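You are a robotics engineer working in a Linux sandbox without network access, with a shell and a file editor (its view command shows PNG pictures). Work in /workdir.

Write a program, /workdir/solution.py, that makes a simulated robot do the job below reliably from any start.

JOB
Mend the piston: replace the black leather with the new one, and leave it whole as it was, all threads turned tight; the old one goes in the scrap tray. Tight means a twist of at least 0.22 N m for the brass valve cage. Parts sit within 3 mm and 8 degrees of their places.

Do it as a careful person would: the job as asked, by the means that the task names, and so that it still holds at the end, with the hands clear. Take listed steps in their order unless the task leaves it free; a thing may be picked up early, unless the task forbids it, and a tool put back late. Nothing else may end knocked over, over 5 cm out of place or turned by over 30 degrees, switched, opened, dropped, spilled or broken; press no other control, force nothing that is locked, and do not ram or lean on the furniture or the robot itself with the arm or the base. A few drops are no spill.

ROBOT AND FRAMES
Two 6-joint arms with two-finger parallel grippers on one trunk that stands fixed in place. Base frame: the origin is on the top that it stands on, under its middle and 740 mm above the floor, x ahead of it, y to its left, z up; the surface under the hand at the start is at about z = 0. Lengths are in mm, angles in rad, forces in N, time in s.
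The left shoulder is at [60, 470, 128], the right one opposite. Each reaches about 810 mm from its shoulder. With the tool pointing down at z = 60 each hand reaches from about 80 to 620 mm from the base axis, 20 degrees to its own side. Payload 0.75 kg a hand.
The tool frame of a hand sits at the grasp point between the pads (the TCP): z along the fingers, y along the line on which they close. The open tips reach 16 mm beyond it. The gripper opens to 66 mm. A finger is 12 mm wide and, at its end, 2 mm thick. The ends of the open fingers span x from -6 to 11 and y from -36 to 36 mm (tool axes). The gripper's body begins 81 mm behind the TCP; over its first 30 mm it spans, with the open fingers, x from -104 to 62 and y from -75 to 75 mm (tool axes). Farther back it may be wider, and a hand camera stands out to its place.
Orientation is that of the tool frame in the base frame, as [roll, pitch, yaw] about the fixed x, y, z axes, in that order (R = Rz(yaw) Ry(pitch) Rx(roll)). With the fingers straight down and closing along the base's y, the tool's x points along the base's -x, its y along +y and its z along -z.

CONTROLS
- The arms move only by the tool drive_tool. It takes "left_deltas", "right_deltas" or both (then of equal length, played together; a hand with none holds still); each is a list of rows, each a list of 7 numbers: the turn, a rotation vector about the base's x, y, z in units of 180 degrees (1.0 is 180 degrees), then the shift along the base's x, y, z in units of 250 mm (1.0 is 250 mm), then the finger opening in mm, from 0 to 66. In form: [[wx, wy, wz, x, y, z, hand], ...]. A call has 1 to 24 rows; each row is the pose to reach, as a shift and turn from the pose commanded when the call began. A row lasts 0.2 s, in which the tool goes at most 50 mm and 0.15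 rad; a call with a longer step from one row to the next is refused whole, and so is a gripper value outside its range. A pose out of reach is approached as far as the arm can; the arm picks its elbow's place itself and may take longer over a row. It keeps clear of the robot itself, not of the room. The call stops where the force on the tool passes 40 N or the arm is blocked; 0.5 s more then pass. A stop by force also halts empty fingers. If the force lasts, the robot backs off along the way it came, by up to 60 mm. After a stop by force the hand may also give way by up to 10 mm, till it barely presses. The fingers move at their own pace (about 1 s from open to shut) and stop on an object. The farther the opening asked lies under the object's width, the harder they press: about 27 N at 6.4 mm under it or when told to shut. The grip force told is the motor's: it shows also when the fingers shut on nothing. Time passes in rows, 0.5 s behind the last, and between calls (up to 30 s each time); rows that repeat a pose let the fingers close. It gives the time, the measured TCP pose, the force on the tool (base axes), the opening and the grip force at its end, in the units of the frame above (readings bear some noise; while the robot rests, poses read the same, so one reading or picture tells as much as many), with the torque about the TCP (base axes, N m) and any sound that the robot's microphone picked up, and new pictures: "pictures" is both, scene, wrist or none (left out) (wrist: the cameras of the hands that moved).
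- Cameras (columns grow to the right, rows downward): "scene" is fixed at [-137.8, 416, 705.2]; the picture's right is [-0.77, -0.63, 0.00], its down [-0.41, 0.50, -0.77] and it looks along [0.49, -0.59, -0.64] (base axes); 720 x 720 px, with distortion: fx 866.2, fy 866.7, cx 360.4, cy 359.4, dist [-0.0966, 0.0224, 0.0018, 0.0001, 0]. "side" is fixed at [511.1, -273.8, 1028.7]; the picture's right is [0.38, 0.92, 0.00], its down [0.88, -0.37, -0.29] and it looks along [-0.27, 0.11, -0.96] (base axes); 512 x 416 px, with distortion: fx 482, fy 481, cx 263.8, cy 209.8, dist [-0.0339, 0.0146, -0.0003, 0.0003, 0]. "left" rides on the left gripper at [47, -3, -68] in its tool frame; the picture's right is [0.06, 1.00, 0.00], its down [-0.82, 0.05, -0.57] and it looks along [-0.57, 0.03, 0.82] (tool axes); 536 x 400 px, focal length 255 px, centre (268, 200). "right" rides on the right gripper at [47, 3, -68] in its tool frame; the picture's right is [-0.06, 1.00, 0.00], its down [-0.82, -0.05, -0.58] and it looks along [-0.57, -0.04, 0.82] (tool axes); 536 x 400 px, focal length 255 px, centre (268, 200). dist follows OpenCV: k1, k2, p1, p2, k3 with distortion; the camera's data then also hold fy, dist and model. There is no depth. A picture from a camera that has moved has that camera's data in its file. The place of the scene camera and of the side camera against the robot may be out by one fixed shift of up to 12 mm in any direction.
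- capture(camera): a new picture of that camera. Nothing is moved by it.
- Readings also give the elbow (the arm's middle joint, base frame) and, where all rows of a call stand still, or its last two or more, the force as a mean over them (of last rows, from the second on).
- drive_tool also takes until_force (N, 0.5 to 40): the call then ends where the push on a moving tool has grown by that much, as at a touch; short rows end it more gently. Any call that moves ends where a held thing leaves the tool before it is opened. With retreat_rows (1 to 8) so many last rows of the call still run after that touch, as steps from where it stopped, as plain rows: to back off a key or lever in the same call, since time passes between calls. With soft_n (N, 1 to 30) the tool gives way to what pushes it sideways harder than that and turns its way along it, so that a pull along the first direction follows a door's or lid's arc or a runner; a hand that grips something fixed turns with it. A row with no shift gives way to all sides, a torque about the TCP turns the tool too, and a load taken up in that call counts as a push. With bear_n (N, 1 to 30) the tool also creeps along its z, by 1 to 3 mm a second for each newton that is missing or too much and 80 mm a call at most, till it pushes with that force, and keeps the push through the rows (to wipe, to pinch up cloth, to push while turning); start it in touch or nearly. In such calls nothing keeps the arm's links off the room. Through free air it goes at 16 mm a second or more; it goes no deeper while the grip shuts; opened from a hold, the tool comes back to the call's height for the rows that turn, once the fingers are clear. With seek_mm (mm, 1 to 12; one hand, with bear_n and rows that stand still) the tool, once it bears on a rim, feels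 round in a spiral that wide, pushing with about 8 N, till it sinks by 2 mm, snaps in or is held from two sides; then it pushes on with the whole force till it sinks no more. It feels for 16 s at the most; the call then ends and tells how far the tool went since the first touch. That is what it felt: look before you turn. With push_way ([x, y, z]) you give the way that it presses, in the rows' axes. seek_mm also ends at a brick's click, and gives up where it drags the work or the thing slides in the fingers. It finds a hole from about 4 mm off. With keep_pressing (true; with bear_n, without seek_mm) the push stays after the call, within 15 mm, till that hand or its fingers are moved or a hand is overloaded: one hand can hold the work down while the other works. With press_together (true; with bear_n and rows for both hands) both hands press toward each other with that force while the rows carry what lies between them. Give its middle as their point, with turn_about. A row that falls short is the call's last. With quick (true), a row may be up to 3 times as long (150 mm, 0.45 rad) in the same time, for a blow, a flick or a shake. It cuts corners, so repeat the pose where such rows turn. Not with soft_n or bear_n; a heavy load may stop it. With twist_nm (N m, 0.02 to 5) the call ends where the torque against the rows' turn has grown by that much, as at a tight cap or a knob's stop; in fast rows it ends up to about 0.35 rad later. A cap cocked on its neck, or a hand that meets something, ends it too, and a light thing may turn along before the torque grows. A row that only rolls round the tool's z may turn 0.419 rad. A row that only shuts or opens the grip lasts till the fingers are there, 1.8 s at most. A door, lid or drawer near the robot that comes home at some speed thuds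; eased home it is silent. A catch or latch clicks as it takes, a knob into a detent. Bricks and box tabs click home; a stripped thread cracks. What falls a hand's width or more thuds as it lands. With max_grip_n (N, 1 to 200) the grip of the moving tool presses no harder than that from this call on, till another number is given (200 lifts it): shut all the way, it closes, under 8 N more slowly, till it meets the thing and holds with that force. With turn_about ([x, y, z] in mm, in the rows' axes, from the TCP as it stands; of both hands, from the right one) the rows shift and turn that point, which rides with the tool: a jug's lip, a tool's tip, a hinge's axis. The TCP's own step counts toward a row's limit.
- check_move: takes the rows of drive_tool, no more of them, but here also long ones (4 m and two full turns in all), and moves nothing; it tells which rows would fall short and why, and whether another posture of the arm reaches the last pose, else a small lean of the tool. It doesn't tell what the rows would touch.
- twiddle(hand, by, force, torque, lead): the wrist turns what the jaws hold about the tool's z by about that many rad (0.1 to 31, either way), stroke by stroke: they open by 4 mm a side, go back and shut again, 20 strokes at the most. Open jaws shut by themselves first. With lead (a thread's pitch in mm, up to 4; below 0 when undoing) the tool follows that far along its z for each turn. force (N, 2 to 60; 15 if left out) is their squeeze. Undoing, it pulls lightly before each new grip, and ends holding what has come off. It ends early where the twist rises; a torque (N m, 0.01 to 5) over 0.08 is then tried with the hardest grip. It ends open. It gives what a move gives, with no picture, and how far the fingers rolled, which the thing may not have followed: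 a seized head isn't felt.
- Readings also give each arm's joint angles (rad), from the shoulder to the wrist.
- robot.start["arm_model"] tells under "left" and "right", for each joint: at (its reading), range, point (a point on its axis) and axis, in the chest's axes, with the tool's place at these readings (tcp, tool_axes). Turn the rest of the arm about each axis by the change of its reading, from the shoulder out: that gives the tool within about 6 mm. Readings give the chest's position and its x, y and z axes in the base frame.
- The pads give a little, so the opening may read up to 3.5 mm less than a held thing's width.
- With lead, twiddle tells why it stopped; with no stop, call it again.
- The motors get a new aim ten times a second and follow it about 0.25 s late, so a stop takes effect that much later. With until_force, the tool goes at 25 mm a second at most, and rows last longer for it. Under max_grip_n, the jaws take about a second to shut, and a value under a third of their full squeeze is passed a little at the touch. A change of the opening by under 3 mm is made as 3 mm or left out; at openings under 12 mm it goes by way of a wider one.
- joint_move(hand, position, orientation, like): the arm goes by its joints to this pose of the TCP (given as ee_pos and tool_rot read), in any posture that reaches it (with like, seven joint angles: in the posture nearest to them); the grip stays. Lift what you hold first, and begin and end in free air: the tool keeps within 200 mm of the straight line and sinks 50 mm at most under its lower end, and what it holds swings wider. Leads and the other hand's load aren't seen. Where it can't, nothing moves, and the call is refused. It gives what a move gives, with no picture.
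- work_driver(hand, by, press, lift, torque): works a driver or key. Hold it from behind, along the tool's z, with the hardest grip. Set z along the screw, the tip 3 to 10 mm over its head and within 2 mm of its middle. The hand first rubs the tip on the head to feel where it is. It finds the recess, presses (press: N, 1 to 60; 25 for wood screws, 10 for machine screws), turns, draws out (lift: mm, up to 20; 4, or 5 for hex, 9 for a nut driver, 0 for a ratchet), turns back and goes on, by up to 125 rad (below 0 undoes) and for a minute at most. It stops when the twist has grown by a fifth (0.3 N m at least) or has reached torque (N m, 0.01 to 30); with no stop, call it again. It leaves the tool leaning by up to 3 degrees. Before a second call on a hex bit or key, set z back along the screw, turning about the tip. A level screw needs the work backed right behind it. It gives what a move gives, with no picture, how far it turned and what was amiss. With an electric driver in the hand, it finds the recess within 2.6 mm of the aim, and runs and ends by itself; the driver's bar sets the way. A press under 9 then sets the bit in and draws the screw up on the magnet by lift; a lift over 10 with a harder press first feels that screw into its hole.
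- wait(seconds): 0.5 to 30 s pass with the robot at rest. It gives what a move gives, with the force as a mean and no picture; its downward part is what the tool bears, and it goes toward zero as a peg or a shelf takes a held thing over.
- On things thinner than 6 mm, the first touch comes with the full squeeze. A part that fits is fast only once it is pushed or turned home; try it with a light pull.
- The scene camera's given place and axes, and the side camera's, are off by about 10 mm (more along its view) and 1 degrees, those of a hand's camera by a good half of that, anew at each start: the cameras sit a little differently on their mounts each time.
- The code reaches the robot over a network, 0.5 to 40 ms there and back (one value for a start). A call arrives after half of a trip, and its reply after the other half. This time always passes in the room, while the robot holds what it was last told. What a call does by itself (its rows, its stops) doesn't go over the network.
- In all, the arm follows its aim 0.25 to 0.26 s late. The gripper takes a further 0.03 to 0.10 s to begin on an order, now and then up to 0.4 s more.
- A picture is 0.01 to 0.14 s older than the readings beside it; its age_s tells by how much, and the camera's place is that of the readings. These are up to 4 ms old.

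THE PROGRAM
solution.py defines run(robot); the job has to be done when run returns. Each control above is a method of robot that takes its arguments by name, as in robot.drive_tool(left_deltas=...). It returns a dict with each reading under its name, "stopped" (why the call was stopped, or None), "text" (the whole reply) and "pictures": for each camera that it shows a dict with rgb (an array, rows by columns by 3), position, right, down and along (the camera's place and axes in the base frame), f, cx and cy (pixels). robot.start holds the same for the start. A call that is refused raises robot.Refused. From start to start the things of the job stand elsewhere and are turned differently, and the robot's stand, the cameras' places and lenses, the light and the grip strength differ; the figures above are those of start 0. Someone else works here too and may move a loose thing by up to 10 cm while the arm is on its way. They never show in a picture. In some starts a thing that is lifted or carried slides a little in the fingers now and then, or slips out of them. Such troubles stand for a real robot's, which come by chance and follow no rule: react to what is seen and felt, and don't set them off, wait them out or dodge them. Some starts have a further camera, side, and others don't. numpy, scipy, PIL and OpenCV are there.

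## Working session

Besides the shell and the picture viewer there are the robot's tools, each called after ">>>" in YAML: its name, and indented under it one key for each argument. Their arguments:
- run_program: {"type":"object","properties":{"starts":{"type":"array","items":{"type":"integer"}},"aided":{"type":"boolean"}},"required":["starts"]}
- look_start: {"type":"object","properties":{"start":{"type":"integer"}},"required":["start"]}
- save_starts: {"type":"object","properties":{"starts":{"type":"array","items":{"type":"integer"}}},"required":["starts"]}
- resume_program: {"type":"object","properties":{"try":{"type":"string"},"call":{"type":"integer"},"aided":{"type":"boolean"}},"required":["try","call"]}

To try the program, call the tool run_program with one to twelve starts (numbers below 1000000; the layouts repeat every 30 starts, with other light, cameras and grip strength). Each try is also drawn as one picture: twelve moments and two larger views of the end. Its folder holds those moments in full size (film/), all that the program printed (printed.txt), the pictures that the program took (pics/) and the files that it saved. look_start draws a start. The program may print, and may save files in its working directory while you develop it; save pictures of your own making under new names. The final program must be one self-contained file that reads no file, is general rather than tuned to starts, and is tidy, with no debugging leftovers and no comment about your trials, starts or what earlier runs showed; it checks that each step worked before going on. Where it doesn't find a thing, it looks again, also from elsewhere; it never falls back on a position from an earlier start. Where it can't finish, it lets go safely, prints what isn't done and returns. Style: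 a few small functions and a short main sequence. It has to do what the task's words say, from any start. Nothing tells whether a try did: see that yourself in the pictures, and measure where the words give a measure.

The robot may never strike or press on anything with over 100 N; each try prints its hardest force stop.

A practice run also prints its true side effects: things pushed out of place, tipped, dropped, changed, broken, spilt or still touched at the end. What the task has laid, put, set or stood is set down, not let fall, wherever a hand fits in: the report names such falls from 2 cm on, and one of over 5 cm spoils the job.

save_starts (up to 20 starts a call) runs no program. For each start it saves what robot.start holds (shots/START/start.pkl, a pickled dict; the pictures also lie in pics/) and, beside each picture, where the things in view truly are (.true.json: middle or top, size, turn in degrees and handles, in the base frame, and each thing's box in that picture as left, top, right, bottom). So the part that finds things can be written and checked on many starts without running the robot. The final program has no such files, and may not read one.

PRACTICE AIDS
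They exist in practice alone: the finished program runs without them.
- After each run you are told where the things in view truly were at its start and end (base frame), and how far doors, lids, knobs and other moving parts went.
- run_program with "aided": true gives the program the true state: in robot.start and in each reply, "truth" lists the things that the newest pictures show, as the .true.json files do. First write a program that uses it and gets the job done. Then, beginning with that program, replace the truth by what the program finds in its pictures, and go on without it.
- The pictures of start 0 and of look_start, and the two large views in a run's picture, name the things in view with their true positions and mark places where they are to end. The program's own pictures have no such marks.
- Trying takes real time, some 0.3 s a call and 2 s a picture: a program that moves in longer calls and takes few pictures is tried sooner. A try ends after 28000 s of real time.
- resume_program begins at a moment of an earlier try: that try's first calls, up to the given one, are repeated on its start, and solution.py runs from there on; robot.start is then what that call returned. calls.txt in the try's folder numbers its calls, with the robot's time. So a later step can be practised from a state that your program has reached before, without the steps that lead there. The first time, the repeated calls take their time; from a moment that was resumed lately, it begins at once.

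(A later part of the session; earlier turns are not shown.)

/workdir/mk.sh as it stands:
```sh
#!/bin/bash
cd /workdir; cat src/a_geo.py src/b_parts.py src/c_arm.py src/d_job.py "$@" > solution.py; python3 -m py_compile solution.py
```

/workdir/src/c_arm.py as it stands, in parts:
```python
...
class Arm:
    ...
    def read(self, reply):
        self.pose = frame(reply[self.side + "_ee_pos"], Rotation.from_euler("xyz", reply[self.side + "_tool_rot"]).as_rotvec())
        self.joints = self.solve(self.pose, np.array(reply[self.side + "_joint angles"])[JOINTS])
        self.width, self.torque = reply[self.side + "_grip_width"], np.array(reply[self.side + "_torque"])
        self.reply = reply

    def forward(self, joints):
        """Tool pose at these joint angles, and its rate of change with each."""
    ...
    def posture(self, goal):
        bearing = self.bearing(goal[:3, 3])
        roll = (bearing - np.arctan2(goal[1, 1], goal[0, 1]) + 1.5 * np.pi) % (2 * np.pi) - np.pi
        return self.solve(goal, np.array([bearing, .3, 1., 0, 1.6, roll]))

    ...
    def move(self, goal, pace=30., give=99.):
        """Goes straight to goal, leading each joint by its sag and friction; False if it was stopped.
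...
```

```bash
cd /workdir; cat dev/dbg.py dev/x1.py dev/mv.py; cat runs/011_start0/printed.txt | tail -120
```

```text
# ---- debug
import pickle, time, sys, os
np.set_printoptions(precision=2, suppress=True, linewidth=220)
DBG=dict(n=0,moves=[],views=[])
os.makedirs('dbg',exist_ok=True)
def _who(d=2,n=3):
    out=[];f=sys._getframe(d)
    while f and len(out)<n:
        if not f.f_code.co_name.startswith(('<','w_')): out.append(f.f_code.co_name)
        f=f.f_back
    return '<'.join(out)
def _ps(T): return '%s tilt%s yaw %.1f'%(T[:3,3].round(1),np.degrees(T[:2,2]*np.sign(T[2,2])).round(1),np.degrees(np.arctan2(-T[0,1],T[1,1])))
def _draw(view,parts,pose,others,tag):
    DBG['n']+=1
    im=cv2.resize(np.clip(view.image,0,255).astype(np.uint8),None,fx=2,fy=2,interpolation=cv2.INTER_CUBIC)
    cs,_=cv2.findContours((view.free>0).astype(np.uint8),cv2.RETR_LIST,cv2.CHAIN_APPROX_SIMPLE); cv2.polylines(im,[c*2 for c in cs],True,(255,0,255),1)
    if pose is not None:
        for u in view.pixels(apply(pose,visible(view,parts,pose,others)[:,:3])): cv2.circle(im,tuple(np.round(((np.clip(u,-999,999)+.5)*2-.5)*16).astype(int)),16,(0,255,255),-1,cv2.LINE_AA,4)
    cv2.putText(im,'%d %s'%(DBG['n'],tag),(5,790),0,.9,(255,255,0),2); cv2.imwrite('dbg/%03d.jpg'%DBG['n'],im[...,::-1],[1,88])
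_search=search
def w_search(view,parts,poses,shifts,spread,others=(),count=5):
    t=time.process_time(); pose,m=_search(view,parts,poses,shifts,spread,others,count)
    _draw(view,parts,pose,others,'%s %.2f'%(_who(),m)); print('  [%d]'%DBG['n'],_who(),'m=%.2f'%m,_ps(pose) if pose is not None else None,'%.1fs'%(time.process_time()-t)); return pose,m
search=w_search
_move=Arm.move
def w_move(s,goal,*a,**k):
    p0=s.pose; ok=_move(s,goal,*a,**k); g=gap(goal,s.pose)
    DBG['moves'].append(dict(who=_who(),t=s.reply['time_s'],side=s.side,start=p0,goal=goal,pose=s.pose,F=s.reply[s.side+'_contact_force'],T=s.torque,sag=s.sag.copy(),fr=s.friction.copy(),way=s.way.copy(),w=s.width,stop=s.reply['stopped'],truth=s.reply.get('truth')))
    if not ok: print('  STOP',_who(),s.reply['stopped'],_ps(s.pose))
    return ok
Arm.move=w_move
_look=Arm.look
def w_look(s):
    v=_look(s); DBG['views'].append(dict(who=_who(),n=DBG['n']+1,rgb=s.reply['pictures'][s.side]['rgb'],f=v.focus,camera=v.camera,free=v.free>0,pose=s.pose,width=s.width,side=s.side,truth=s.reply.get('truth'))); return v
Arm.look=w_look
CALLS=[0]
_drive=Arm.drive
def w_drive(s,*a,**k):
    CALLS[0]+=1; r=_drive(s,*a,**k)
    t=s.reply['text']
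    if 'sound' in t or 'thud' in t or 'crack' in t: print('  SOUND',[l for l in t.split('\n') if 'sound' in l or 'thud' in l or 'crack' in l],_who(2,4))
    return r
Arm.drive=w_drive
def _wrap(name):
    f=getattr(Job,name)
    def w_(s,*a,**k):
        if name in LOUD: print('%s %s call %d t=%.0f'%(name,' '.join(x.name for x in a if isinstance(x,Part)),CALLS[0],max(s.right.reply['time_s'],s.left.reply['time_s'])))
        try: r=f(s,*a,**k)
        except Trouble as e:
            if not getattr(e,'told',0): print('  TROUBLE in',name,e); e.told=1
            raise
        if name in TELL: print('  ->',name,_ps(r) if getattr(r,'shape',0)==(4,4) else r)
        return r
    setattr(Job,name,w_)
LOUD='survey unscrew take_off park put_on fetch scrap screw_on tighten'.split(); TELL='free_spot thread_on grip_cage set_down see_held'.split()
for _n in LOUD+TELL:
    if hasattr(Job,_n): _wrap(_n)
def dump():
    for v in DBG['views']: v['rgb']=cv2.imencode('.png',v['rgb'])[1]; v['free']=np.packbits(v['free'])
    pickle.dump(DBG,open('dbg.pkl','wb'))
def run(robot):
    job=Job(robot)
    try:
        job.survey(); print(_ps(job.piston),_ps(job.new.pose),_ps(job.tray),len(job.clutter),job.table)
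        job.unscrew(); job.park(job.cage)
        for part in (job.upper,job.ring,job.worn): job.take_off(part); job.park(part)
        job.see_piston(job.right.bearing(job.piston[:3,3])-.6,150)
        for part in (job.new,job.ring,job.upper): job.put_on(part)
        a=job.right
        job.fetch(a,job.cage); h=job.thread_on(job.cage,a.bearing(job.piston[:3,3]),80); job.stack.append(job.cage); a.grip(52)
        print('cage on, call',CALLS[0])
        for i in range(12):
            h=job.grip_cage(h-1,-1)
            if h<73.2: break
            job.turn_cage(-np.pi); print(a.torque); a.grip(52)
    except Trouble as e: print('trouble',e)
    finally: dump()
import sys,pickle,glob; sys.path.insert(0,'src')
from a_geo import *
np.set_printoptions(precision=1,suppress=True,linewidth=220)
D=pickle.load(open(glob.glob(f'runs/{sys.argv[1]}/dbg.pkl')[0],'rb')); t0,t1=float(sys.argv[2]),float(sys.argv[3]); names=sys.argv[4:]
for m in D['moves']:
    if t0<=m['t']<=t1:
        g=gap(m['goal'],m['pose']); s=gap(m['start'],m['goal'])
        print('%.0f %s z%.1f step %.1f/%.1f miss'%(m['t'],m['who'][:22],m['pose'][2,3],size(s[:3]),np.degrees(size(s[3:]))),g[:3],np.degrees(g[3:]),'F',np.array(m['F']).round(),'Tz %.2f w%.1f'%(m['T'][2],m['w']),[(t['centre'],t['tilt'],t['yaw']) for t in m['truth'] or [] if 'centre' in t and any(n in t['name'] for n in names)] or '')
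if not names:
  for v in D['views']: print(v['n'],[(t['centre'],t['tilt']) for t in v['truth'] or [] if 'cage' in t['name']],end='; ')
survey  call 0 t=0
  [1] calibrate<survey<run m=0.93 [ 3.6 -3.5  4.6] tilt[0.1 0. ] yaw 0.4 0.9s
  [2] calibrate<survey<run m=0.98 [-3.4  3.3 -0.6] tilt[-0.2  0.7] yaw 0.4 0.9s
  [3] find_tray<survey<run m=0.91 [348.9 114.3  -9.7] tilt[-0.3 -1.4] yaw 78.6 4.5s
  [4] spot<survey<run m=0.70 [ 160.7 -174.9   -4. ] tilt[-0.4  0.8] yaw -0.0 0.1s
[ 304.4 -129.3   -0.8] tilt[-1.1  0.4] yaw -1.8 [ 160.7 -174.9   -4. ] tilt[-0.4  0.8] yaw -0.0 [348.9 114.3  -9.7] tilt[-0.3 -1.4] yaw 78.6 468 {'left': array([0.35, 4.86], dtype=float32), 'right': array([0.27, 4.75], dtype=float32)}
unscrew  call 10 t=25
  [5] see_piston<unscrew<run m=0.72 [ 297.6 -123.5   -0.6] tilt[-0.8  0.8] yaw -1.9 0.5s
  [6] see_piston<unscrew<run m=0.84 [ 296.2 -123.     0.3] tilt[-0.4  0.6] yaw -1.7 0.4s
  [7] see_cage<grip_cage<unscrew m=0.80 [ 295.9 -121.4   72.2] tilt[0.  0.4] yaw -61.6 0.4s
  -> grip_cage 71.84346786473527
  [8] see_cage<grip_cage<unscrew m=0.77 [ 295.8 -121.3   73.1] tilt[-0.   0.3] yaw -62.7 0.4s
  -> grip_cage 72.81589637771656
  [9] see_cage<grip_cage<unscrew m=0.78 [ 295.7 -121.5   74.6] tilt[0.1 0.3] yaw -63.4 0.4s
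  -> grip_cage 74.25326331774713
  [10] see_cage<grip_cage<unscrew m=0.76 [ 295.8 -121.2   75.1] tilt[0.1 0.6] yaw -5.0 0.3s
  -> grip_cage 74.82416965052938
  [11] see_cage<grip_cage<unscrew m=0.78 [ 295.2 -121.7   76.3] tilt[0.2 0.6] yaw -6.8 0.4s
  -> grip_cage 76.01896750375138
  [12] see_cage<grip_cage<unscrew m=0.77 [ 295.  -122.2   77.3] tilt[0.2 0.7] yaw -6.6 0.3s
  -> grip_cage 77.0135889818007
  [13] see_cage<grip_cage<unscrew m=0.78 [ 295.4 -122.    78.1] tilt[0.2 0.6] yaw -7.1 0.3s
  -> grip_cage 77.82574959151844
  [14] see_cage<grip_cage<unscrew m=0.77 [ 295.1 -121.8   79.2] tilt[0.3 0.6] yaw -8.0 0.4s
  -> grip_cage 78.90066679088679
  [15] see_cage<grip_cage<unscrew m=0.81 [ 295.2 -121.8   80.3] tilt[0.1 0.7] yaw -9.2 0.4s
  -> grip_cage 80.03040209996641
  [16] see_cage<grip_cage<unscrew m=0.80 [ 295.6 -121.7   80.2] tilt[0.2 0.6] yaw -10.2 0.3s
  -> grip_cage 79.90380441904674
  STOP turn_cage<unscrew<run stopped in row 21 (right hand): the held thing left the tool; the commanded pose is now the measured one [ 302.1 -126.4  171.7] tilt[0.7 0.6] yaw 74.2
  [17] see_cage<grip_cage<unscrew m=0.79 [ 295.7 -121.8   80.4] tilt[0.1 0.5] yaw -9.8 0.4s
  -> grip_cage 80.03440334605604
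park valve cage call 180 t=353
  -> free_spot (array([ 340., -272.]), np.float64(0.265434005028114))
  [18] see_held<set_down<park m=0.85 [ 340.2 -273.8   28.7] tilt[0.2 1.9] yaw 15.1 0.2s
  -> see_held [ 0.6 -0.9 88.2] tilt[ 0.6 -0.7] yaw -0.0
  -> set_down [ 341.5 -271.7   -0.1] tilt[-0.8  0.8] yaw 15.5
take_off upper leather call 199 t=375
  [19] see_piston<take_off<run m=0.78 [ 295.9 -122.1    0.9] tilt[-0.3  0.5] yaw -1.6 0.4s
park upper leather call 227 t=406
  -> free_spot (array([ 316., -380.]), np.float64(1.2128405836525364))
  [20] see_held<set_down<park m=0.84 [ 317.9 -377.2   27.6] tilt[-0.1 -0.1] yaw 69.5 0.2s
  -> see_held [-1.2 -0.2 18.9] tilt[-0.8 -0.1] yaw 0.0
  -> set_down [ 318.2 -378.5   -2.4] tilt[-0.4  0.3] yaw 69.9
take_off spacer ring call 249 t=434
  [21] see_piston<take_off<run m=0.76 [ 295.5 -121.8    1.2] tilt[-0.3  0.3] yaw -1.6 0.3s
park spacer ring call 278 t=470
  -> free_spot (array([412., -80.]), np.float64(1.88658017018009))
  [22] see_held<set_down<park m=0.87 [411.4 -80.4  23.5] tilt[-0.6  0.5] yaw 107.8 0.2s
  -> see_held [ 2.  -0.1 35. ] tilt[ 0.1 -0.4] yaw 0.0
  -> set_down [412.2 -80.   -0.3] tilt[-0.5  0.3] yaw 108.4
take_off black leather call 297 t=496
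  [23] see_piston<take_off<run m=0.78 [ 295.7 -121.9    1. ] tilt[-0.4  0.1] yaw -1.6 0.2s
park black leather call 326 t=533
  -> free_spot (array([280.,  -8.]), np.float64(1.1264695624137084))
  [24] see_held<set_down<park m=0.71 [279.   -7.1  23.5] tilt[-0.4  0.6] yaw 64.6 0.1s
  -> see_held [ 1.3 -0.1 22. ] tilt[ 0.7 -0.6] yaw -0.0
  -> set_down [282.4  -4.    7.6] tilt[-0.8 -1.1] yaw 64.5
  [25] see_piston<run<_run_code m=0.68 [ 295.8 -122.     0.7] tilt[-0.3  0.4] yaw -1.4 0.1s
put_on new leather call 347 t=559
fetch new leather call 347 t=559
  [26] spot<fetch<put_on m=0.87 [ 148.  -163.7    1.2] tilt[-0.2  0.4] yaw -0.1 0.1s
  [27] spot<fetch<put_on m=0.86 [ 147.6 -163.9    1.4] tilt[-0.2  0.4] yaw -0.1 0.1s
  TROUBLE in fetch the new leather was not gripped
trouble the new leather was not gripped
```

```bash
cd /workdir; python3 dev/mv.py 011_start0 555 600 leather | cut -c1-330; ls runs/011_start0 runs/011_start0/film; sed -n 245,256p runs/011_start0/calls.txt | cut -c1-300
```

```text
557 travel<see_piston<run z175.1 step 117.9/43.1 miss [2.  2.1 9.1] [ 0.1 -0.5  0.1] F [ 8. 12.  3.] Tz 0.03 w66.0 [([147.0, -164.0, 9.0], 0, 60.0), ([317.0, -379.0, 9.0], 0, -39.0), ([281.0, -5.0, 9.0], 0, -41.0)]
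558 settle<travel<see_pist z149.9 step 24.2/0.5 miss [-1.4 -0.8 -1.1] [-0.1  0.2 -0.1] F [0. 2. 4.] Tz -0.01 w66.0 [([147.0, -164.0, 9.0], 0, 60.0), ([317.0, -379.0, 9.0], 0, -39.0), ([281.0, -5.0, 9.0], 0, -41.0)]
560 travel<fetch<put_on z168.7 step 17.7/0.0 miss [ 0.4 -0.1  2.7] [ 0.7 -0.6 -0.1] F [ 1.  0. -7.] Tz 0.00 w66.0 [([147.0, -164.0, 9.0], 0, 60.0), ([317.0, -379.0, 9.0], 0, -39.0), ([281.0, -5.0, 9.0], 0, -41.0)]
562 travel<fetch<put_on z168.6 step 141.1/49.9 miss [-0.4  1.1  2.6] [0.9 0.1 0. ] F [ 3. 11.  3.] Tz 0.01 w66.0 [([147.0, -164.0, 9.0], 0, 60.0), ([317.0, -379.0, 9.0], 0, -39.0), ([281.0, -5.0, 9.0], 0, -41.0)]
564 settle<travel<fetch z62.3 step 106.6/0.9 miss [-1.4 -2.2  0.3] [-0.2  0.1 -0.1] F [1. 2. 4.] Tz -0.04 w66.0 [([147.0, -164.0, 9.0], 0, 60.0), ([317.0, -379.0, 9.0], 0, -39.0), ([281.0, -5.0, 9.0], 0, -41.0)]
565 settle<travel<fetch z63.7 step 2.6/0.3 miss [2.9 3.  1.7] [ 0.5 -0.2 -0.1] F [-3. -8. -0.] Tz 0.03 w66.0 [([147.0, -164.0, 9.0], 0, 60.0), ([317.0, -379.0, 9.0], 0, -39.0), ([281.0, -5.0, 9.0], 0, -41.0)]
566 settle<travel<fetch z62.8 step 4.5/0.5 miss [-1.2 -2.   0.8] [-0.3 -0.1 -0.1] F [ 4.  9. -2.] Tz -0.05 w66.0 [([147.0, -164.0, 9.0], 0, 60.0), ([317.0, -379.0, 9.0], 0, -39.0), ([281.0, -5.0, 9.0], 0, -41.0)]
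566 settle<travel<fetch z61.5 step 2.5/0.4 miss [ 0.8 -1.1 -0.5] [-0.1 -0.  -0.1] F [-3. -8. -0.] Tz 0.01 w66.0 [([147.0, -164.0, 9.0], 0, 60.0), ([317.0, -379.0, 9.0], 0, -39.0), ([281.0, -5.0, 9.0], 0, -41.0)]
569 travel<fetch<put_on z165.4 step 104.5/0.0 miss [ 0.8  0.4 -0.6] [-0.2  0.   0.1] F [ 1.  1. -8.] Tz -0.02 w66.0 [([147.0, -164.0, 9.0], 0, 60.0), ([317.0, -379.0, 9.0], 0, -39.0), ([281.0, -5.0, 9.0], 0, -41.0)]
570 travel<fetch<put_on z166.4 step 18.0/2.9 miss [-0.   0.9  0.4] [ 0.3  0.  -0.1] F [-2. -9. -3.] Tz 0.00 w66.0 [([147.0, -164.0, 9.0], 0, 60.0), ([317.0, -379.0, 9.0], 0, -39.0), ([281.0, -5.0, 9.0], 0, -41.0)]
572 settle<travel<fetch z69.1 step 99.2/0.3 miss [-0.5 -1.2  1.9] [ 0.1 -0.1  0.2] F [-0.  2.  4.] Tz 0.00 w66.0 [([147.0, -164.0, 9.0], 0, 60.0), ([317.0, -379.0, 9.0], 0, -39.0), ([281.0, -5.0, 9.0], 0, -41.0)]
573 settle<travel<fetch z66.6 step 2.3/0.2 miss [ 0.3  1.2 -0.6] [-0.1 -0.   0. ] F [-3. -8. -2.] Tz 0.04 w66.0 [([147.0, -164.0, 9.0], 0, 60.0), ([317.0, -379.0, 9.0], 0, -39.0), ([281.0, -5.0, 9.0], 0, -41.0)]
574 settle<fetch<put_on z48.3 step 20.2/0.1 miss [0.1 0.6 1.9] [ 0.4 -0.1 -0.1] F [1. 1. 5.] Tz 0.09 w66.0 [([147.0, -164.0, 9.0], 0, 60.0), ([317.0, -379.0, 9.0], 0, -39.0), ([281.0, -5.0, 9.0], 0, -41.0)]
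575 settle<fetch<put_on z45.2 step 2.0/0.4 miss [ 0.1 -0.6 -1.2] [-0.2  0.1 -0.1] F [-2. -6.  1.] Tz 0.00 w66.0 [([147.0, -164.0, 9.0], 0, 60.0), ([317.0, -379.0, 9.0], 0, -39.0), ([281.0, -5.0, 9.0], 0, -41.0)]
576 settle<fetch<put_on z45.4 step 1.4/0.2 miss [-0.3 -0.5 -1. ] [-0.2  0.1 -0.1] F [ 1.  4. -5.] Tz -0.07 w66.0 [([147.0, -164.0, 9.0], 0, 60.0), ([317.0, -379.0, 9.0], 0, -39.0), ([281.0, -5.0, 9.0], 0, -41.0)]
577 settle<fetch<put_on z45.6 step 1.2/0.2 miss [-0.4 -0.9 -0.8] [-0.2  0.1 -0.1] F [-0.  1. -8.] Tz -0.07 w66.0 [([147.0, -164.0, 9.0], 0, 60.0), ([317.0, -379.0, 9.0], 0, -39.0), ([281.0, -5.0, 9.0], 0, -41.0)]
578 settle<fetch<put_on z46.8 step 1.3/0.3 miss [-0.4  0.4  0.4] [ 0.1 -0.  -0.1] F [-0.  1. -6.] Tz 0.06 w66.0 [([147.0, -164.0, 9.0], 0, 60.0), ([317.0, -379.0, 9.0], 0, -39.0), ([281.0, -5.0, 9.0], 0, -41.0)]
579 slide<fetch<put_on z39.3 step 8.4/0.2 miss [-0.1  1.1  0.9] [ 0.2 -0.1  0. ] F [1. 2. 5.] Tz -0.01 w66.0 [([147.0, -164.0, 9.0], 0, 60.0), ([317.0, -379.0, 9.0], 0, -39.0), ([281.0, -5.0, 9.0], 0, -41.0)]
581 slide<fetch<put_on z30.4 step 9.0/0.2 miss [-0.4 -0.1  0. ] [ 0.1 -0.   0. ] F [1. 1. 5.] Tz -0.05 w66.0 [([147.0, -164.0, 9.0], 0, 60.0), ([317.0, -379.0, 9.0], 0, -39.0), ([281.0, -5.0, 9.0], 0, -41.0)]
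582 slide<fetch<put_on z21.9 step 8.0/0.1 miss [ 0.4  0.2 -0.5] [-0.2  0.1 -0.1] F [-1.  2.  5.] Tz -0.01 w66.0 [([147.0, -164.0, 9.0], 0, 60.0), ([317.0, -379.0, 9.0], 0, -39.0), ([281.0, -5.0, 9.0], 0, -41.0)]
583 settle<fetch<put_on z23.0 step 0.7/0.2 miss [-0.4 -0.1  0.6] [0.3 0.  0.1] F [ 3. 11. -2.] Tz -0.08 w66.0 [([147.0, -164.0, 9.0], 0, 60.0), ([317.0, -379.0, 9.0], 0, -39.0), ([281.0, -5.0, 9.0], 0, -41.0)]
runs/011_start0:
calls.txt
dbg
dbg.pkl
film
film.png
pics
printed.txt
solution.py

runs/011_start0/film:
00_0s.png
01_27s.png
02_59s.png
03_83s.png
04_106s.png
05_136s.png
06_192s.png
07_242s.png
08_303s.png
09_376s.png
10_490s.png
11_586s.png
245 428.4 s drive_tool
246 429.6 s drive_tool
247 430.5 s drive_tool
248 432.2 s drive_tool
249 433.6 s drive_tool
250 435.5 s drive_tool
251 440.0 s drive_tool
252 440.9 s drive_tool
253 441.9 s drive_tool
254 442.6 s drive_tool
255 444.0 s drive_tool
256 445.0 s drive_tool
```

View /workdir/runs/011_start0/dbg/027.jpg

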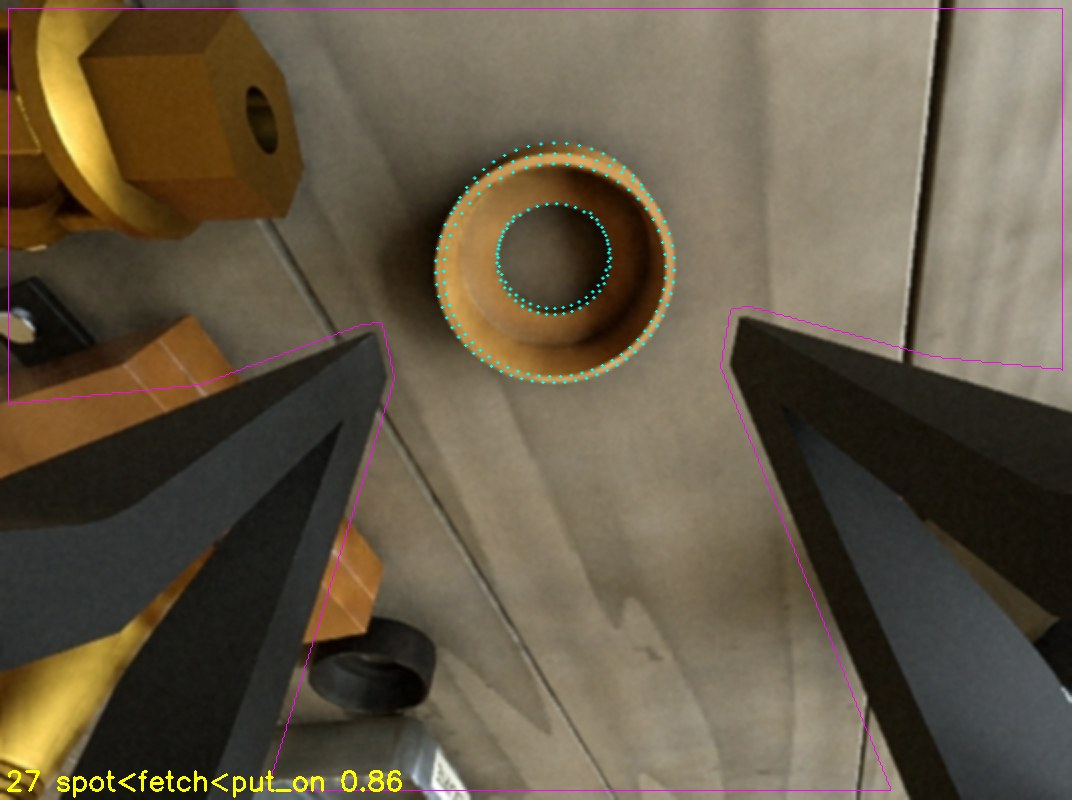

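View /workdir/runs/011_start0/film.png

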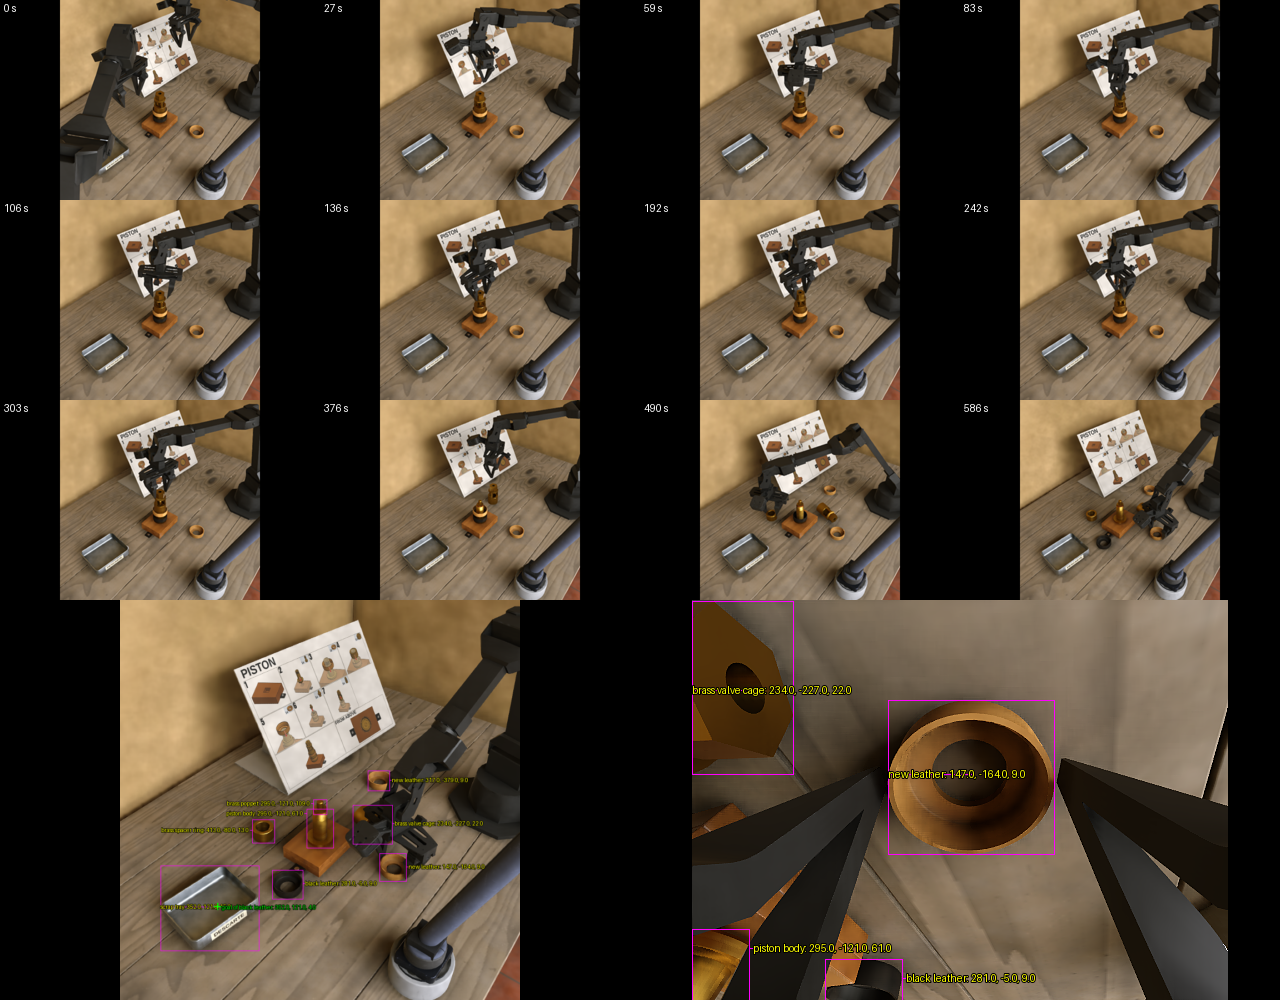

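```bash
cd /workdir; python3 dev/mv.py 011_start0 425 445 cage | cut -c1-330; python3 - <<'E'
import pickle,numpy as np
np.set_printoptions(precision=1,suppress=True,linewidth=200)
D=pickle.load(open('runs/011_start0/dbg.pkl','rb'))
for m in D['moves']:
    if 428<m['t']<442: print(m['t'],m['who'],m['start'][:3,3],m['goal'][:3,3],m['goal'][:3,:3].round(2).tolist())
print(D['moves'][-1]['truth'])
E
```

```text
426 slide<set_down<park z20.6 step 2.8/0.5 miss [-0.2 -1.  -0.1] [-0.1 -0.3 -0.3] F [ 2. -0.  5.] Tz -0.04 w54.5 [([339.0, -271.0, 45.0], 0, 107.0)]
426 slide<set_down<park z18.9 step 2.5/0.4 miss [0.3 0.2 0.5] [-0.1  0.1 -0.2] F [-7. -4.  8.] Tz 0.07 w54.5 [([339.0, -271.0, 45.0], 0, 107.0)]
427 slide<set_down<park z17.9 step 2.9/0.2 miss [1.3 0.8 1.8] [ 0.2 -0.4 -0.2] F [ 1.  0. 16.] Tz 0.01 w54.5 [([339.0, -271.0, 45.0], 0, 107.0)]
428 slide<set_down<park z16.5 step 4.4/0.4 miss [2.  1.3 2.8] [ 0.2 -0.4  0. ] F [-0.  1. 17.] Tz 0.02 w54.3 [([339.0, -271.0, 45.0], 0, 107.0)]
430 slide<set_down<park z16.4 step 5.6/0.5 miss [2.1 1.5 5. ] [ 0.3 -0.4  0.3] F [-2. -1. 28.] Tz 0.08 w54.3 [([339.0, -271.0, 45.0], 0, 107.0)]
430 set_down<park<run z16.5 step 0.0/0.0 miss [0.  0.  0.1] [ 0.  -0.1  0.1] F [-5. -1.  9.] Tz -0.03 w54.1 [([339.0, -271.0, 45.0], 0, 107.0)]
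434 set_down<park<run z50.1 step 35.0/0.0 miss [-0.2  0.2 -1.6] [-0.1  0.1  0.4] F [ 0. -0. -7.] Tz 0.04 w66.0 [([339.0, -271.0, 45.0], 0, 107.0)]
436 travel<see_piston<take z166.4 step 115.9/0.0 miss [ 1.4 -1.2  0.4] [-0.  -0.1 -0.7] F [ 0.  1. -7.] Tz -0.03 w66.0 [([339.0, -271.0, 45.0], 0, 107.0)]
440 travel<see_piston<take z159.5 step 260.3/47.9 miss [-0.2  1.  -6.5] [-1.7 -0.7 -0.4] F [ -6. -10.  -4.] Tz -0.02 w66.0 [([234.0, -227.0, 22.0], 92, 73.0)]
441 settle<travel<see_pist z151.3 step 8.6/1.8 miss [1.8 2.7 0.4] [ 0.  -0.5  0.1] F [ 8. 12.  2.] Tz -0.05 w66.0 [([234.0, -227.0, 22.0], 92, 73.0)]
442 settle<travel<see_pist z150.3 step 3.2/0.5 miss [ 0.2  0.7 -0.6] [ 0.3 -0.   0.1] F [ 8. 14.  2.] Tz -0.01 w66.0 [([234.0, -227.0, 22.0], 92, 73.0)]
444 settle<take_off<run z103.9 step 49.3/0.2 miss [ 0.8 -1.2  2.7] [ 0.2 -0.  -0.8] F [1. 1. 5.] Tz -0.03 w66.0 [([234.0, -227.0, 22.0], 92, 73.0)]
445 settle<take_off<run z97.5 step 3.1/0.8 miss [-0.8  0.  -3.7] [-0.6 -0.   0.8] F [-3. -4.  1.] Tz 0.03 w66.0 [([234.0, -227.0, 22.0], 92, 73.0)]
428.4 slide<set_down<park [ 316.8 -379.9   17.9] [ 315.5 -380.7   13.7] [[-0.35, -0.94, -0.01], [-0.94, 0.35, -0.02], [0.02, -0.0, -1.0]]
429.6 slide<set_down<park [ 317.5 -379.4   16.5] [ 315.5 -380.8   11.4] [[-0.35, -0.94, -0.01], [-0.94, 0.35, -0.02], [0.02, -0.0, -1.0]]
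430.5 set_down<park<run [ 317.6 -379.3   16.4] [ 317.6 -379.3   16.4] [[-0.34, -0.94, 0.0], [-0.94, 0.34, -0.02], [0.02, -0.01, -1.0]]
433.6 set_down<park<run [ 318.  -379.8   16.7] [ 317.9 -379.    51.7] [[-0.35, -0.94, 0.0], [-0.94, 0.35, -0.02], [0.02, -0.01, -1.0]]
435.5 travel<see_piston<take_off [ 317.7 -378.8   50.1] [ 317.7 -378.8  166. ] [[-0.34, -0.94, 0.0], [-0.94, 0.34, -0.02], [0.02, -0.01, -1.0]]
440.0 travel<see_piston<take_off [ 319.1 -380.   166.4] [ 295.2 -120.8  166. ] [[-0.93, -0.37, 0.0], [-0.37, 0.93, -0.01], [-0.0, -0.01, -1.0]]
440.9 settle<travel<see_piston [ 295.  -119.8  159.5] [ 295.2 -120.8  150.9] [[-0.93, -0.37, 0.0], [-0.37, 0.93, -0.01], [-0.0, -0.01, -1.0]]
441.9 settle<travel<see_piston [ 297.  -118.1  151.3] [ 295.2 -120.8  150.9] [[-0.93, -0.37, 0.0], [-0.37, 0.93, -0.01], [-0.0, -0.01, -1.0]]
[{'name': 'piston body', 'centre': [295.0, -121.0, 61.0], 'size': [52.0, 52.0, 90.0], 'yaw': -90.0, 'tilt': 0, 'foot_top_z': [16.0, 106.0]}, {'name': 'new leather', 'centre': [147.0, -164.0, 9.0], 'size': [56.0, 56.0, 18.0], 'yaw': 60.0, 'tilt': 0, 'foot_top_z': [0.0, 18.0]}, {'name': 'brass spacer ring', 'centre': [413.0, -80.0, 13.0], 'size': [45.0, 45.0, 26.0], 'yaw': -2.0, 'tilt': 0, 'foot_top_z': [0.0, 26.0]}, {'name': 'new leather', 'centre': [317.0, -379.0, 9.0], 'size': [56.0, 56.0, 18.0], 'yaw': -39.0, 'tilt': 0, 'foot_top_z': [0.0, 18.0]}, {'name': 'brass poppet', 'centre': [295.0, -121.0, 109.0], 'size': [25.0, 25.0, 36.0], 'yaw': -89.0, 'tilt': 0, 'foot_top_z': [91.0, 128.0]}, {'name': 'brass valve cage', 'centre': [234.0, -227.0, 22.0], 'size': [45.0, 45.0, 89.0], 'yaw': 73.0, 'tilt': 92, 'foot_top_z': [-9.0, 53.0]}, {'name': 'black leather', 'centre': [281.0, -5.0, 9.0], 'size': [56.0, 56.0, 18.0], 'yaw': -41.0, 'tilt': 0, 'foot_top_z':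 [0.0, 18.0]}, {'name': 'scrap tray', 'top': [352.0, 121.0, 4.0], 'size': [100.0, 130.0], 'yaw': -7.0}, {'name': 'scrap tray', 'centre': [352.0, 121.0, 15.0], 'size': [140.0, 110.0, 30.0], 'yaw': -97.0, 'tilt': 0, 'foot_top_z': [0.0, 30.0]}]
```

```bash
cd /workdir; cat > dev/x2.py <<'E'
def run(robot):
    np.set_printoptions(precision=1,suppress=True,linewidth=200)
    print(robot.start.keys())
    def tr(r): return [(t['name'][:12],t['centre'],t['tilt']) for t in r.get('truth') or [] if 'centre' in t and ('cage' in t['name'] or 'new' in t['name'])]
    print(tr(robot.start))
    step=[0,0,-48/180/20,-24/250/20,259/250/20,0,66]
    for i in range(20):
        r=robot.drive_tool(right_deltas=[step],pictures='scene' if i in (0,6,9,12,19) else 'none')
        print(r['time_s'],r['right_ee_pos'],r['right_contact_force'],tr(r),[l for l in r['text'].split('\n') if 'sound' in l])
E
./mk.sh dev/x2.py
```

```text
(no output)
```

>>> resume_program:
  try: "011_start0"
  call: 250
  aided: true

```text
start 0: the program ran to its end; ended at 450 s after 20 calls; force stops 0; side effects: none; picture: runs/012_start0/film.png
truly, at the start (base frame, mm): piston body middle [295.0, -120.0, 61.0], turned -90.0 degrees; new leather middle [154.0, -170.0, 9.0], turned 58.0 degrees; brass spacer ring middle [295.0, -120.0, 55.0], turned -90.0 degrees; new leather middle [295.0, -120.0, 77.0], turned -90.0 degrees; brass poppet middle [295.0, -120.0, 109.0], turned -90.0 degrees; brass valve cage middle [295.0, -120.0, 116.0], turned -90.0 degrees; black leather middle [295.0, -120.0, 47.0], turned -90.0 degrees; scrap tray top [352.0, 121.0, 4.0], turned -7.0 degrees; scrap tray middle [352.0, 121.0, 15.0], turned -97.0 degrees; piston leaflet middle [536.0, -428.0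, 133.0], turned -95.0 degrees
truly, at the end (base frame, mm): piston body middle [295.0, -120.0, 61.0], turned -90.0 degrees; new leather middle [154.0, -170.0, 9.0], turned 58.0 degrees; brass spacer ring middle [294.0, -120.0, 55.0], turned -90.0 degrees; new leather middle [317.0, -379.0, 9.0], turned -39.0 degrees; brass poppet middle [295.0, -121.0, 109.0], turned -89.0 degrees; brass valve cage middle [339.0, -271.0, 45.0], turned 107.0 degrees; black leather middle [295.0, -120.0, 47.0], turned -90.0 degrees; scrap tray top [352.0, 121.0, 4.0], turned -7.0 degrees; scrap tray middle [352.0, 121.0, 15.0], turned -97.0 degrees; piston leaflet middle [536.0, -428.0, 133.0], turned -95.0 degrees
 169.5] [-5.9, -6.1, -3.5] [('new leather', [154.0, -170.0, 9.0], 0), ('new leather', [317.0, -379.0, 9.0], 0), ('brass valve ', [339.0, -271.0, 45.0], 0)] []
441.2 [310.9, -277.6, 170.6] [-6.2, -5.9, -5.1] [('new leather', [154.0, -170.0, 9.0], 0), ('new leather', [317.0, -379.0, 9.0], 0), ('brass valve ', [339.0, -271.0, 45.0], 0)] []
442.0 [309.0, -263.9, 170.7] [-6.9, -6.3, -5.6] [('new leather', [154.0, -170.0, 9.0], 0), ('new leather', [317.0, -379.0, 9.0], 0), ('brass valve ', [339.0, -271.0, 45.0], 0)] []
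442.7 [308.0, -250.8, 170.5] [-6.5, -5.8, -3.7] [('new leather', [154.0, -170.0, 9.0], 0), ('new leather', [317.0, -379.0, 9.0], 0), ('brass valve ', [339.0, -271.0, 45.0], 0)] []
443.4 [306.1, -239.0, 170.0] [-7.8, -6.4, -3.5] [('new leather', [154.0, -170.0, 9.0], 0), ('new leather', [317.0, -379.0, 9.0], 0), ('brass valve ', [339.0, -271.0, 45.0], 0)] []
444.2 [305.5, -225.0, 170.3] [-7.7, -6.9, -4.4] [('new leather', [154.0, -170.0, 9.0], 0), ('new leather', [317.0, -379.0, 9.0], 0), ('brass valve ', [339.0, -271.0, 45.0], 0)] []
444.9 [303.8, -212.3, 170.5] [-7.4, -7.9, -3.9] [('new leather', [154.0, -170.0, 9.0], 0), ('new leather', [317.0, -379.0, 9.0], 0), ('brass valve ', [339.0, -271.0, 45.0], 0)] []
445.7 [302.7, -199.7, 169.8] [-6.4, -8.1, -4.6] [('new leather', [154.0, -170.0, 9.0], 0), ('new leather', [317.0, -379.0, 9.0], 0), ('brass valve ', [339.0, -271.0, 45.0], 0)] []
446.4 [301.7, -186.8, 169.9] [-7.0, -9.1, -3.9] [('new leather', [154.0, -170.0, 9.0], 0), ('new leather', [317.0, -379.0, 9.0], 0), ('brass valve ', [339.0, -271.0, 45.0], 0)] []
447.2 [302.2, -174.6, 170.7] [-6.4, -7.5, -3.9] [('new leather', [154.0, -170.0, 9.0], 0), ('new leather', [317.0, -379.0, 9.0], 0), ('brass valve ', [339.0, -271.0, 45.0], 0)] []
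447.9 [299.3, -161.4, 169.0] [-5.9, -9.5, -4.1] [('new leather', [154.0, -170.0, 9.0], 0), ('new leather', [317.0, -379.0, 9.0], 0), ('brass valve ', [339.0, -271.0, 45.0], 0)] []
448.6 [298.2, -149.5, 168.8] [-6.7, -9.5, -4.1] [('new leather', [154.0, -170.0, 9.0], 0), ('new leather', [317.0, -379.0, 9.0], 0), ('brass valve ', [339.0, -271.0, 45.0], 0)] []
449.4 [297.3, -135.7, 168.2] [-7.4, -9.8, -4.3] [('new leather', [154.0, -170.0, 9.0], 0), ('new leather', [317.0, -379.0, 9.0], 0), ('brass valve ', [339.0, -271.0, 45.0], 0)] []
450.1 [296.2, -122.3, 168.2] [-6.8, -10.8, -4.3] [('new leather', [154.0, -170.0, 9.0], 0), ('new leather', [317.0, -379.0, 9.0], 0), ('brass valve ', [339.0, -271.0, 45.0], 0)] []
```

```bash
cd /workdir; cat > dev/t5.py <<'E'
import pickle,numpy as np,types
src=''.join(open('src/'+f).read() for f in ['a_geo.py','b_parts.py','c_arm.py'])
exec(src)
np.set_printoptions(precision=2,suppress=True,linewidth=200)
D=pickle.load(open('runs/011_start0/dbg.pkl','rb')); S=pickle.load(open('shots/0/start.pkl','rb'))
a=Arm(types.SimpleNamespace(start=S),'right')
ms=[m for m in D['moves'] if 435<m['t']<440.5]
m0,m=ms
a.pose=m0['pose']; a.joints=a.posture(a.pose); a.sag,a.friction,a.way=m0['sag'],m0['fr'],m0['way']; a.aim=a.forward(a.joints+a.sag+a.way*a.friction)[0]
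print(a.joints,a.posture(m['goal']),a.sag,a.friction)
def drive(aims,**k):
    for x in aims: print(x[:3,3],x[:3,2],a.posture(x))
    return False
a.drive=drive
a.move(m['goal'])
E
python3 dev/t5.py; cat runs/012_start0/printed.txt | head -8 | cut -c1-400
```

```text
[ 0.35 -0.25  2.05 -0.02  1.35 -0.86] [ 0.98  0.22  1.48 -0.01  1.44  0.61] [ 0.01  0.01 -0.   -0.01 -0.01  0.01] [0.   0.01 0.   0.   0.   0.  ]
[ 323.52 -377.98  162.95] [ 0.   -0.03 -1.  ] [ 0.36 -0.23  2.04 -0.04  1.34 -0.84]
[ 322.15 -364.11  162.86] [ 0.01 -0.03 -1.  ] [ 0.41 -0.22  2.03 -0.03  1.34 -0.75]
[ 320.76 -350.23  162.75] [ 0.01 -0.03 -1.  ] [ 0.45 -0.21  2.02 -0.03  1.34 -0.66]
[ 319.37 -336.37  162.62] [ 0.01 -0.03 -1.  ] [ 0.5  -0.19  2.   -0.03  1.34 -0.57]
[ 317.96 -322.51  162.49] [ 0.01 -0.03 -1.  ] [ 0.54 -0.17  1.98 -0.03  1.34 -0.48]
[ 315.55 -309.34  162.36] [ 0.   -0.03 -1.  ] [ 0.58 -0.15  1.96 -0.03  1.35 -0.4 ]
[ 314.16 -295.54  162.21] [ 0.   -0.03 -1.  ] [ 0.62 -0.13  1.94 -0.03  1.35 -0.31]
[ 312.76 -281.76  162.05] [ 0.01 -0.03 -1.  ] [ 0.66 -0.11  1.92 -0.03  1.35 -0.23]
[ 311.35 -267.98  161.87] [ 0.01 -0.03 -1.  ] [ 0.69 -0.09  1.89 -0.03  1.35 -0.15]
[ 309.94 -254.21  161.69] [ 0.01 -0.03 -1.  ] [ 0.73 -0.06  1.87 -0.03  1.35 -0.07]
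[ 308.53 -240.45  161.51] [ 0.01 -0.03 -1.  ] [ 0.76 -0.03  1.84 -0.03  1.36  0.  ]
[ 307.11 -226.7   161.31] [ 0.01 -0.03 -1.  ] [ 0.79 -0.01  1.8  -0.03  1.36  0.08]
[ 305.69 -212.96  161.12] [ 0.01 -0.03 -1.  ] [ 0.82  0.02  1.77 -0.03  1.36  0.15]
[ 304.26 -199.24  160.91] [ 0.01 -0.03 -1.  ] [ 0.85  0.05  1.74 -0.02  1.37  0.22]
[ 302.84 -185.51  160.7 ] [ 0.01 -0.03 -1.  ] [ 0.88  0.08  1.7  -0.02  1.38  0.29]
[ 301.41 -171.8   160.48] [ 0.01 -0.03 -1.  ] [ 0.9   0.11  1.66 -0.02  1.39  0.36]
[ 299.98 -158.1   160.26] [ 0.01 -0.02 -1.  ] [ 0.93  0.14  1.62 -0.02  1.4   0.43]
[ 298.56 -144.4   160.04] [ 0.01 -0.02 -1.  ] [ 0.95  0.18  1.57 -0.02  1.41  0.5 ]
[ 297.13 -130.72  159.81] [ 0.01 -0.02 -1.  ] [ 0.97  0.21  1.53 -0.02  1.42  0.56]
[ 295.7  -117.04  159.58] [ 0.01 -0.02 -1.  ] [ 0.99  0.24  1.48 -0.02  1.43  0.63]
dict_keys(['stopped', 'text', 'time_s', 'left_ee_pos', 'left_tool_rot', 'left_contact_force', 'left_torque', 'left_grip_width', 'left_finger_force', 'left_joint angles', 'left_elbow', 'right_ee_pos', 'right_tool_rot', 'right_contact_force', 'right_torque', 'right_grip_width', 'right_finger_force', 'right_joint angles', 'right_elbow', "right joints allow a turn about the tool's z of", 'chest positi
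[('new leather', [154.0, -170.0, 9.0], 0), ('new leather', [317.0, -379.0, 9.0], 0), ('brass valve ', [339.0, -271.0, 45.0], 0)]
436.2 [317.9, -367.4, 171.2] [-5.9, -2.6, -2.8] [('new leather', [154.0, -170.0, 9.0], 0), ('new leather', [317.0, -379.0, 9.0], 0), ('brass valve ', [339.0, -271.0, 45.0], 0)] []
436.9 [316.3, -354.2, 170.5] [-6.9, -4.4, -2.7] [('new leather', [154.0, -170.0, 9.0], 0), ('new leather', [317.0, -379.0, 9.0], 0), ('brass valve ', [339.0, -271.0, 45.0], 0)] []
437.6 [315.6, -341.9, 170.2] [-8.3, -3.2, -4.1] [('new leather', [154.0, -170.0, 9.0], 0), ('new leather', [317.0, -379.0, 9.0], 0), ('brass valve ', [339.0, -271.0, 45.0], 0)] []
438.4 [314.8, -328.4, 170.8] [-6.7, -4.4, -4.2] [('new leather', [154.0, -170.0, 9.0], 0), ('new leather', [317.0, -379.0, 9.0], 0), ('brass valve ', [339.0, -271.0, 45.0], 0)] []
439.1 [312.9, -315.6, 170.2] [-7.1, -4.5, -4.4] [('new leather', [154.0, -170.0, 9.0], 0), ('new leather', [317.0, -379.0, 9.0], 0), ('brass valve ', [339.0, -271.0, 45.0], 0)] []
439.8 [312.7, -303.2, 170.9] [-7.4, -5.4, -4.7] [('new leather', [154.0, -170.0, 9.0], 0), ('new leather', [317.0, -379.0, 9.0], 0), ('brass valve ', [339.0, -271.0, 45.0], 0)] []
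```

```bash
cd /workdir; cat > dev/x2.py <<'E'
def run(robot):
    np.set_printoptions(precision=1,suppress=True,linewidth=200)
    def tr(r): return [(t['name'][:12],t['centre'],t['tilt']) for t in r.get('truth') or [] if 'centre' in t and ('cage' in t['name'] or 'new' in t['name'])]
    step=np.array([0,0,-48/180/20,-24/250/20,259/250/20,0,0])
    r=robot.drive_tool(right_deltas=[(step*i+[0,0,0,0,0,0,66]).tolist() for i in range(1,21)],pictures='scene')
    print(r['time_s'],r['right_ee_pos'],r['right_contact_force'],tr(r),[l for l in r['text'].split('\n') if 'sound' in l])
    print(r['text'])
    for i in range(10):
        r=robot.wait(seconds=3); print(r['time_s'],tr(r))
E
./mk.sh dev/x2.py
```

```text
(no output)
```

>>> resume_program:
  try: "011_start0"
  call: 250
  aided: true

```text
start 0: the program ran to its end; ended at 475 s after 11 calls; force stops 0; side effects: none; picture: runs/013_start0/film.png
truly, at the start (base frame, mm): piston body middle [295.0, -120.0, 61.0], turned -90.0 degrees; new leather middle [154.0, -170.0, 9.0], turned 58.0 degrees; brass spacer ring middle [295.0, -120.0, 55.0], turned -90.0 degrees; new leather middle [295.0, -120.0, 77.0], turned -90.0 degrees; brass poppet middle [295.0, -120.0, 109.0], turned -90.0 degrees; brass valve cage middle [295.0, -120.0, 116.0], turned -90.0 degrees; black leather middle [295.0, -120.0, 47.0], turned -90.0 degrees; scrap tray top [352.0, 121.0, 4.0], turned -7.0 degrees; scrap tray middle [352.0, 121.0, 15.0], turned -97.0 degrees; piston leaflet middle [536.0, -428.0, 133.0], turned -95.0 degrees
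truly, at the end (base frame, mm): piston body middle [295.0, -120.0, 61.0], turned -90.0 degrees; new leather middle [154.0, -170.0, 9.0], turned 58.0 degrees; brass spacer ring middle [294.0, -120.0, 55.0], turned -90.0 degrees; new leather middle [317.0, -379.0, 9.0], turned -39.0 degrees; brass poppet middle [295.0, -121.0, 109.0], turned -89.0 degrees; brass valve cage middle [339.0, -271.0, 45.0], turned 107.0 degrees; black leather middle [295.0, -120.0, 47.0], turned -90.0 degrees; scrap tray top [352.0, 121.0, 4.0], turned -7.0 degrees; scrap tray middle [352.0, 121.0, 15.0], turned -97.0 degrees; piston leaflet middle [536.0, -428.0, 133.0], turned -95.0 degrees
440.0 [297.5, -121.6, 168.7] [-6.7, -10.4, -3.5] [('new leather', [154.0, -170.0, 9.0], 0), ('new leather', [317.0, -379.0, 9.0], 0), ('brass valve ', [339.0, -271.0, 45.0], 0)] []
time_s: 440.0
left_ee_pos: [257.7, 404.8, 303.3]
left_tool_rot: [-3.136, 0.036, 3.135]
left_contact_force: [-0.2, -0.6, -0.1]
left_torque: [0.02, -0.01, 0.02]
left_grip_width: 66.0
left_finger_force: 0.1
left_joint angles: [0.325, -0.485, 0.0, 1.78, -0.007, 1.812, 0.316]
left_elbow: [-23.0, 498.1, 421.0]
right_ee_pos: [297.5, -121.6, 168.7]
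right_tool_rot: [-3.101, -0.016, -2.759]
right_contact_force: [-6.7, -10.4, -3.5]
right_torque: [0.14, -0.22, 0.05]
right_grip_width: 66.0
right_finger_force: 0.1
right_joint angles: [0.984, 0.246, 0.0, 1.445, -0.024, 1.487, 0.604]
right_elbow: [133.1, -361.2, 403.9]
right joints allow a turn about the tool's z of: [2.443, -3.665]
chest position: [0.1, 0.1, 127.9]
chest axes: [[1.0, 0.0, 0.0], [0.0, 1.0, 0.0], [0.0, 0.0, 1.0]]
443.5 [('new leather', [154.0, -170.0, 9.0], 0), ('new leather', [317.0, -379.0, 9.0], 0), ('brass valve ', [339.0, -271.0, 45.0], 0)]
447.0 [('new leather', [154.0, -170.0, 9.0], 0), ('new leather', [317.0, -379.0, 9.0], 0), ('brass valve ', [339.0, -271.0, 45.0], 0)]
450.6 [('new leather', [154.0, -170.0, 9.0], 0), ('new leather', [317.0, -379.0, 9.0], 0), ('brass valve ', [339.0, -271.0, 45.0], 0)]
454.1 [('new leather', [154.0, -170.0, 9.0], 0), ('new leather', [317.0, -379.0, 9.0], 0), ('brass valve ', [339.0, -271.0, 45.0], 0)]
457.6 [('new leather', [154.0, -170.0, 9.0], 0), ('new leather', [317.0, -379.0, 9.0], 0), ('brass valve ', [339.0, -271.0, 45.0], 0)]
461.1 [('new leather', [154.0, -170.0, 9.0], 0), ('new leather', [317.0, -379.0, 9.0], 0), ('brass valve ', [339.0, -271.0, 45.0], 0)]
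464.6 [('new leather', [154.0, -170.0, 9.0], 0), ('new leather', [317.0, -379.0, 9.0], 0), ('brass valve ', [339.0, -271.0, 45.0], 0)]
468.1 [('new leather', [154.0, -170.0, 9.0], 0), ('new leather', [317.0, -379.0, 9.0], 0), ('brass valve ', [339.0, -271.0, 45.0], 0)]
471.6 [('new leather', [154.0, -170.0, 9.0], 0), ('new leather', [317.0, -379.0, 9.0], 0), ('brass valve ', [339.0, -271.0, 45.0], 0)]
475.1 [('new leather', [154.0, -170.0, 9.0], 0), ('new leather', [317.0, -379.0, 9.0], 0), ('brass valve ', [339.0, -271.0, 45.0], 0)]
```

```bash
cd /workdir; cat > dev/x2.py <<'E'
def run(robot):
    np.set_printoptions(precision=1,suppress=True,linewidth=200)
    def tr(r): return [(t['name'][:12],t['centre'],t['tilt']) for t in r.get('truth') or [] if 'centre' in t and ('cage' in t['name'])]
    r=robot.drive_tool(right_deltas=[[0,0,0,0,0,-12/250,66]],pictures='none')
    step=[0,0,-48/180/20,-24/250/20,259/250/20,0,66]
    for i in range(20):
        r=robot.drive_tool(right_deltas=[step],pictures='none')
        print(r['time_s'],r['right_ee_pos'],tr(r),[l for l in r['text'].split('\n') if 'sound' in l])
E
./mk.sh dev/x2.py
```

```text
(no output)
```

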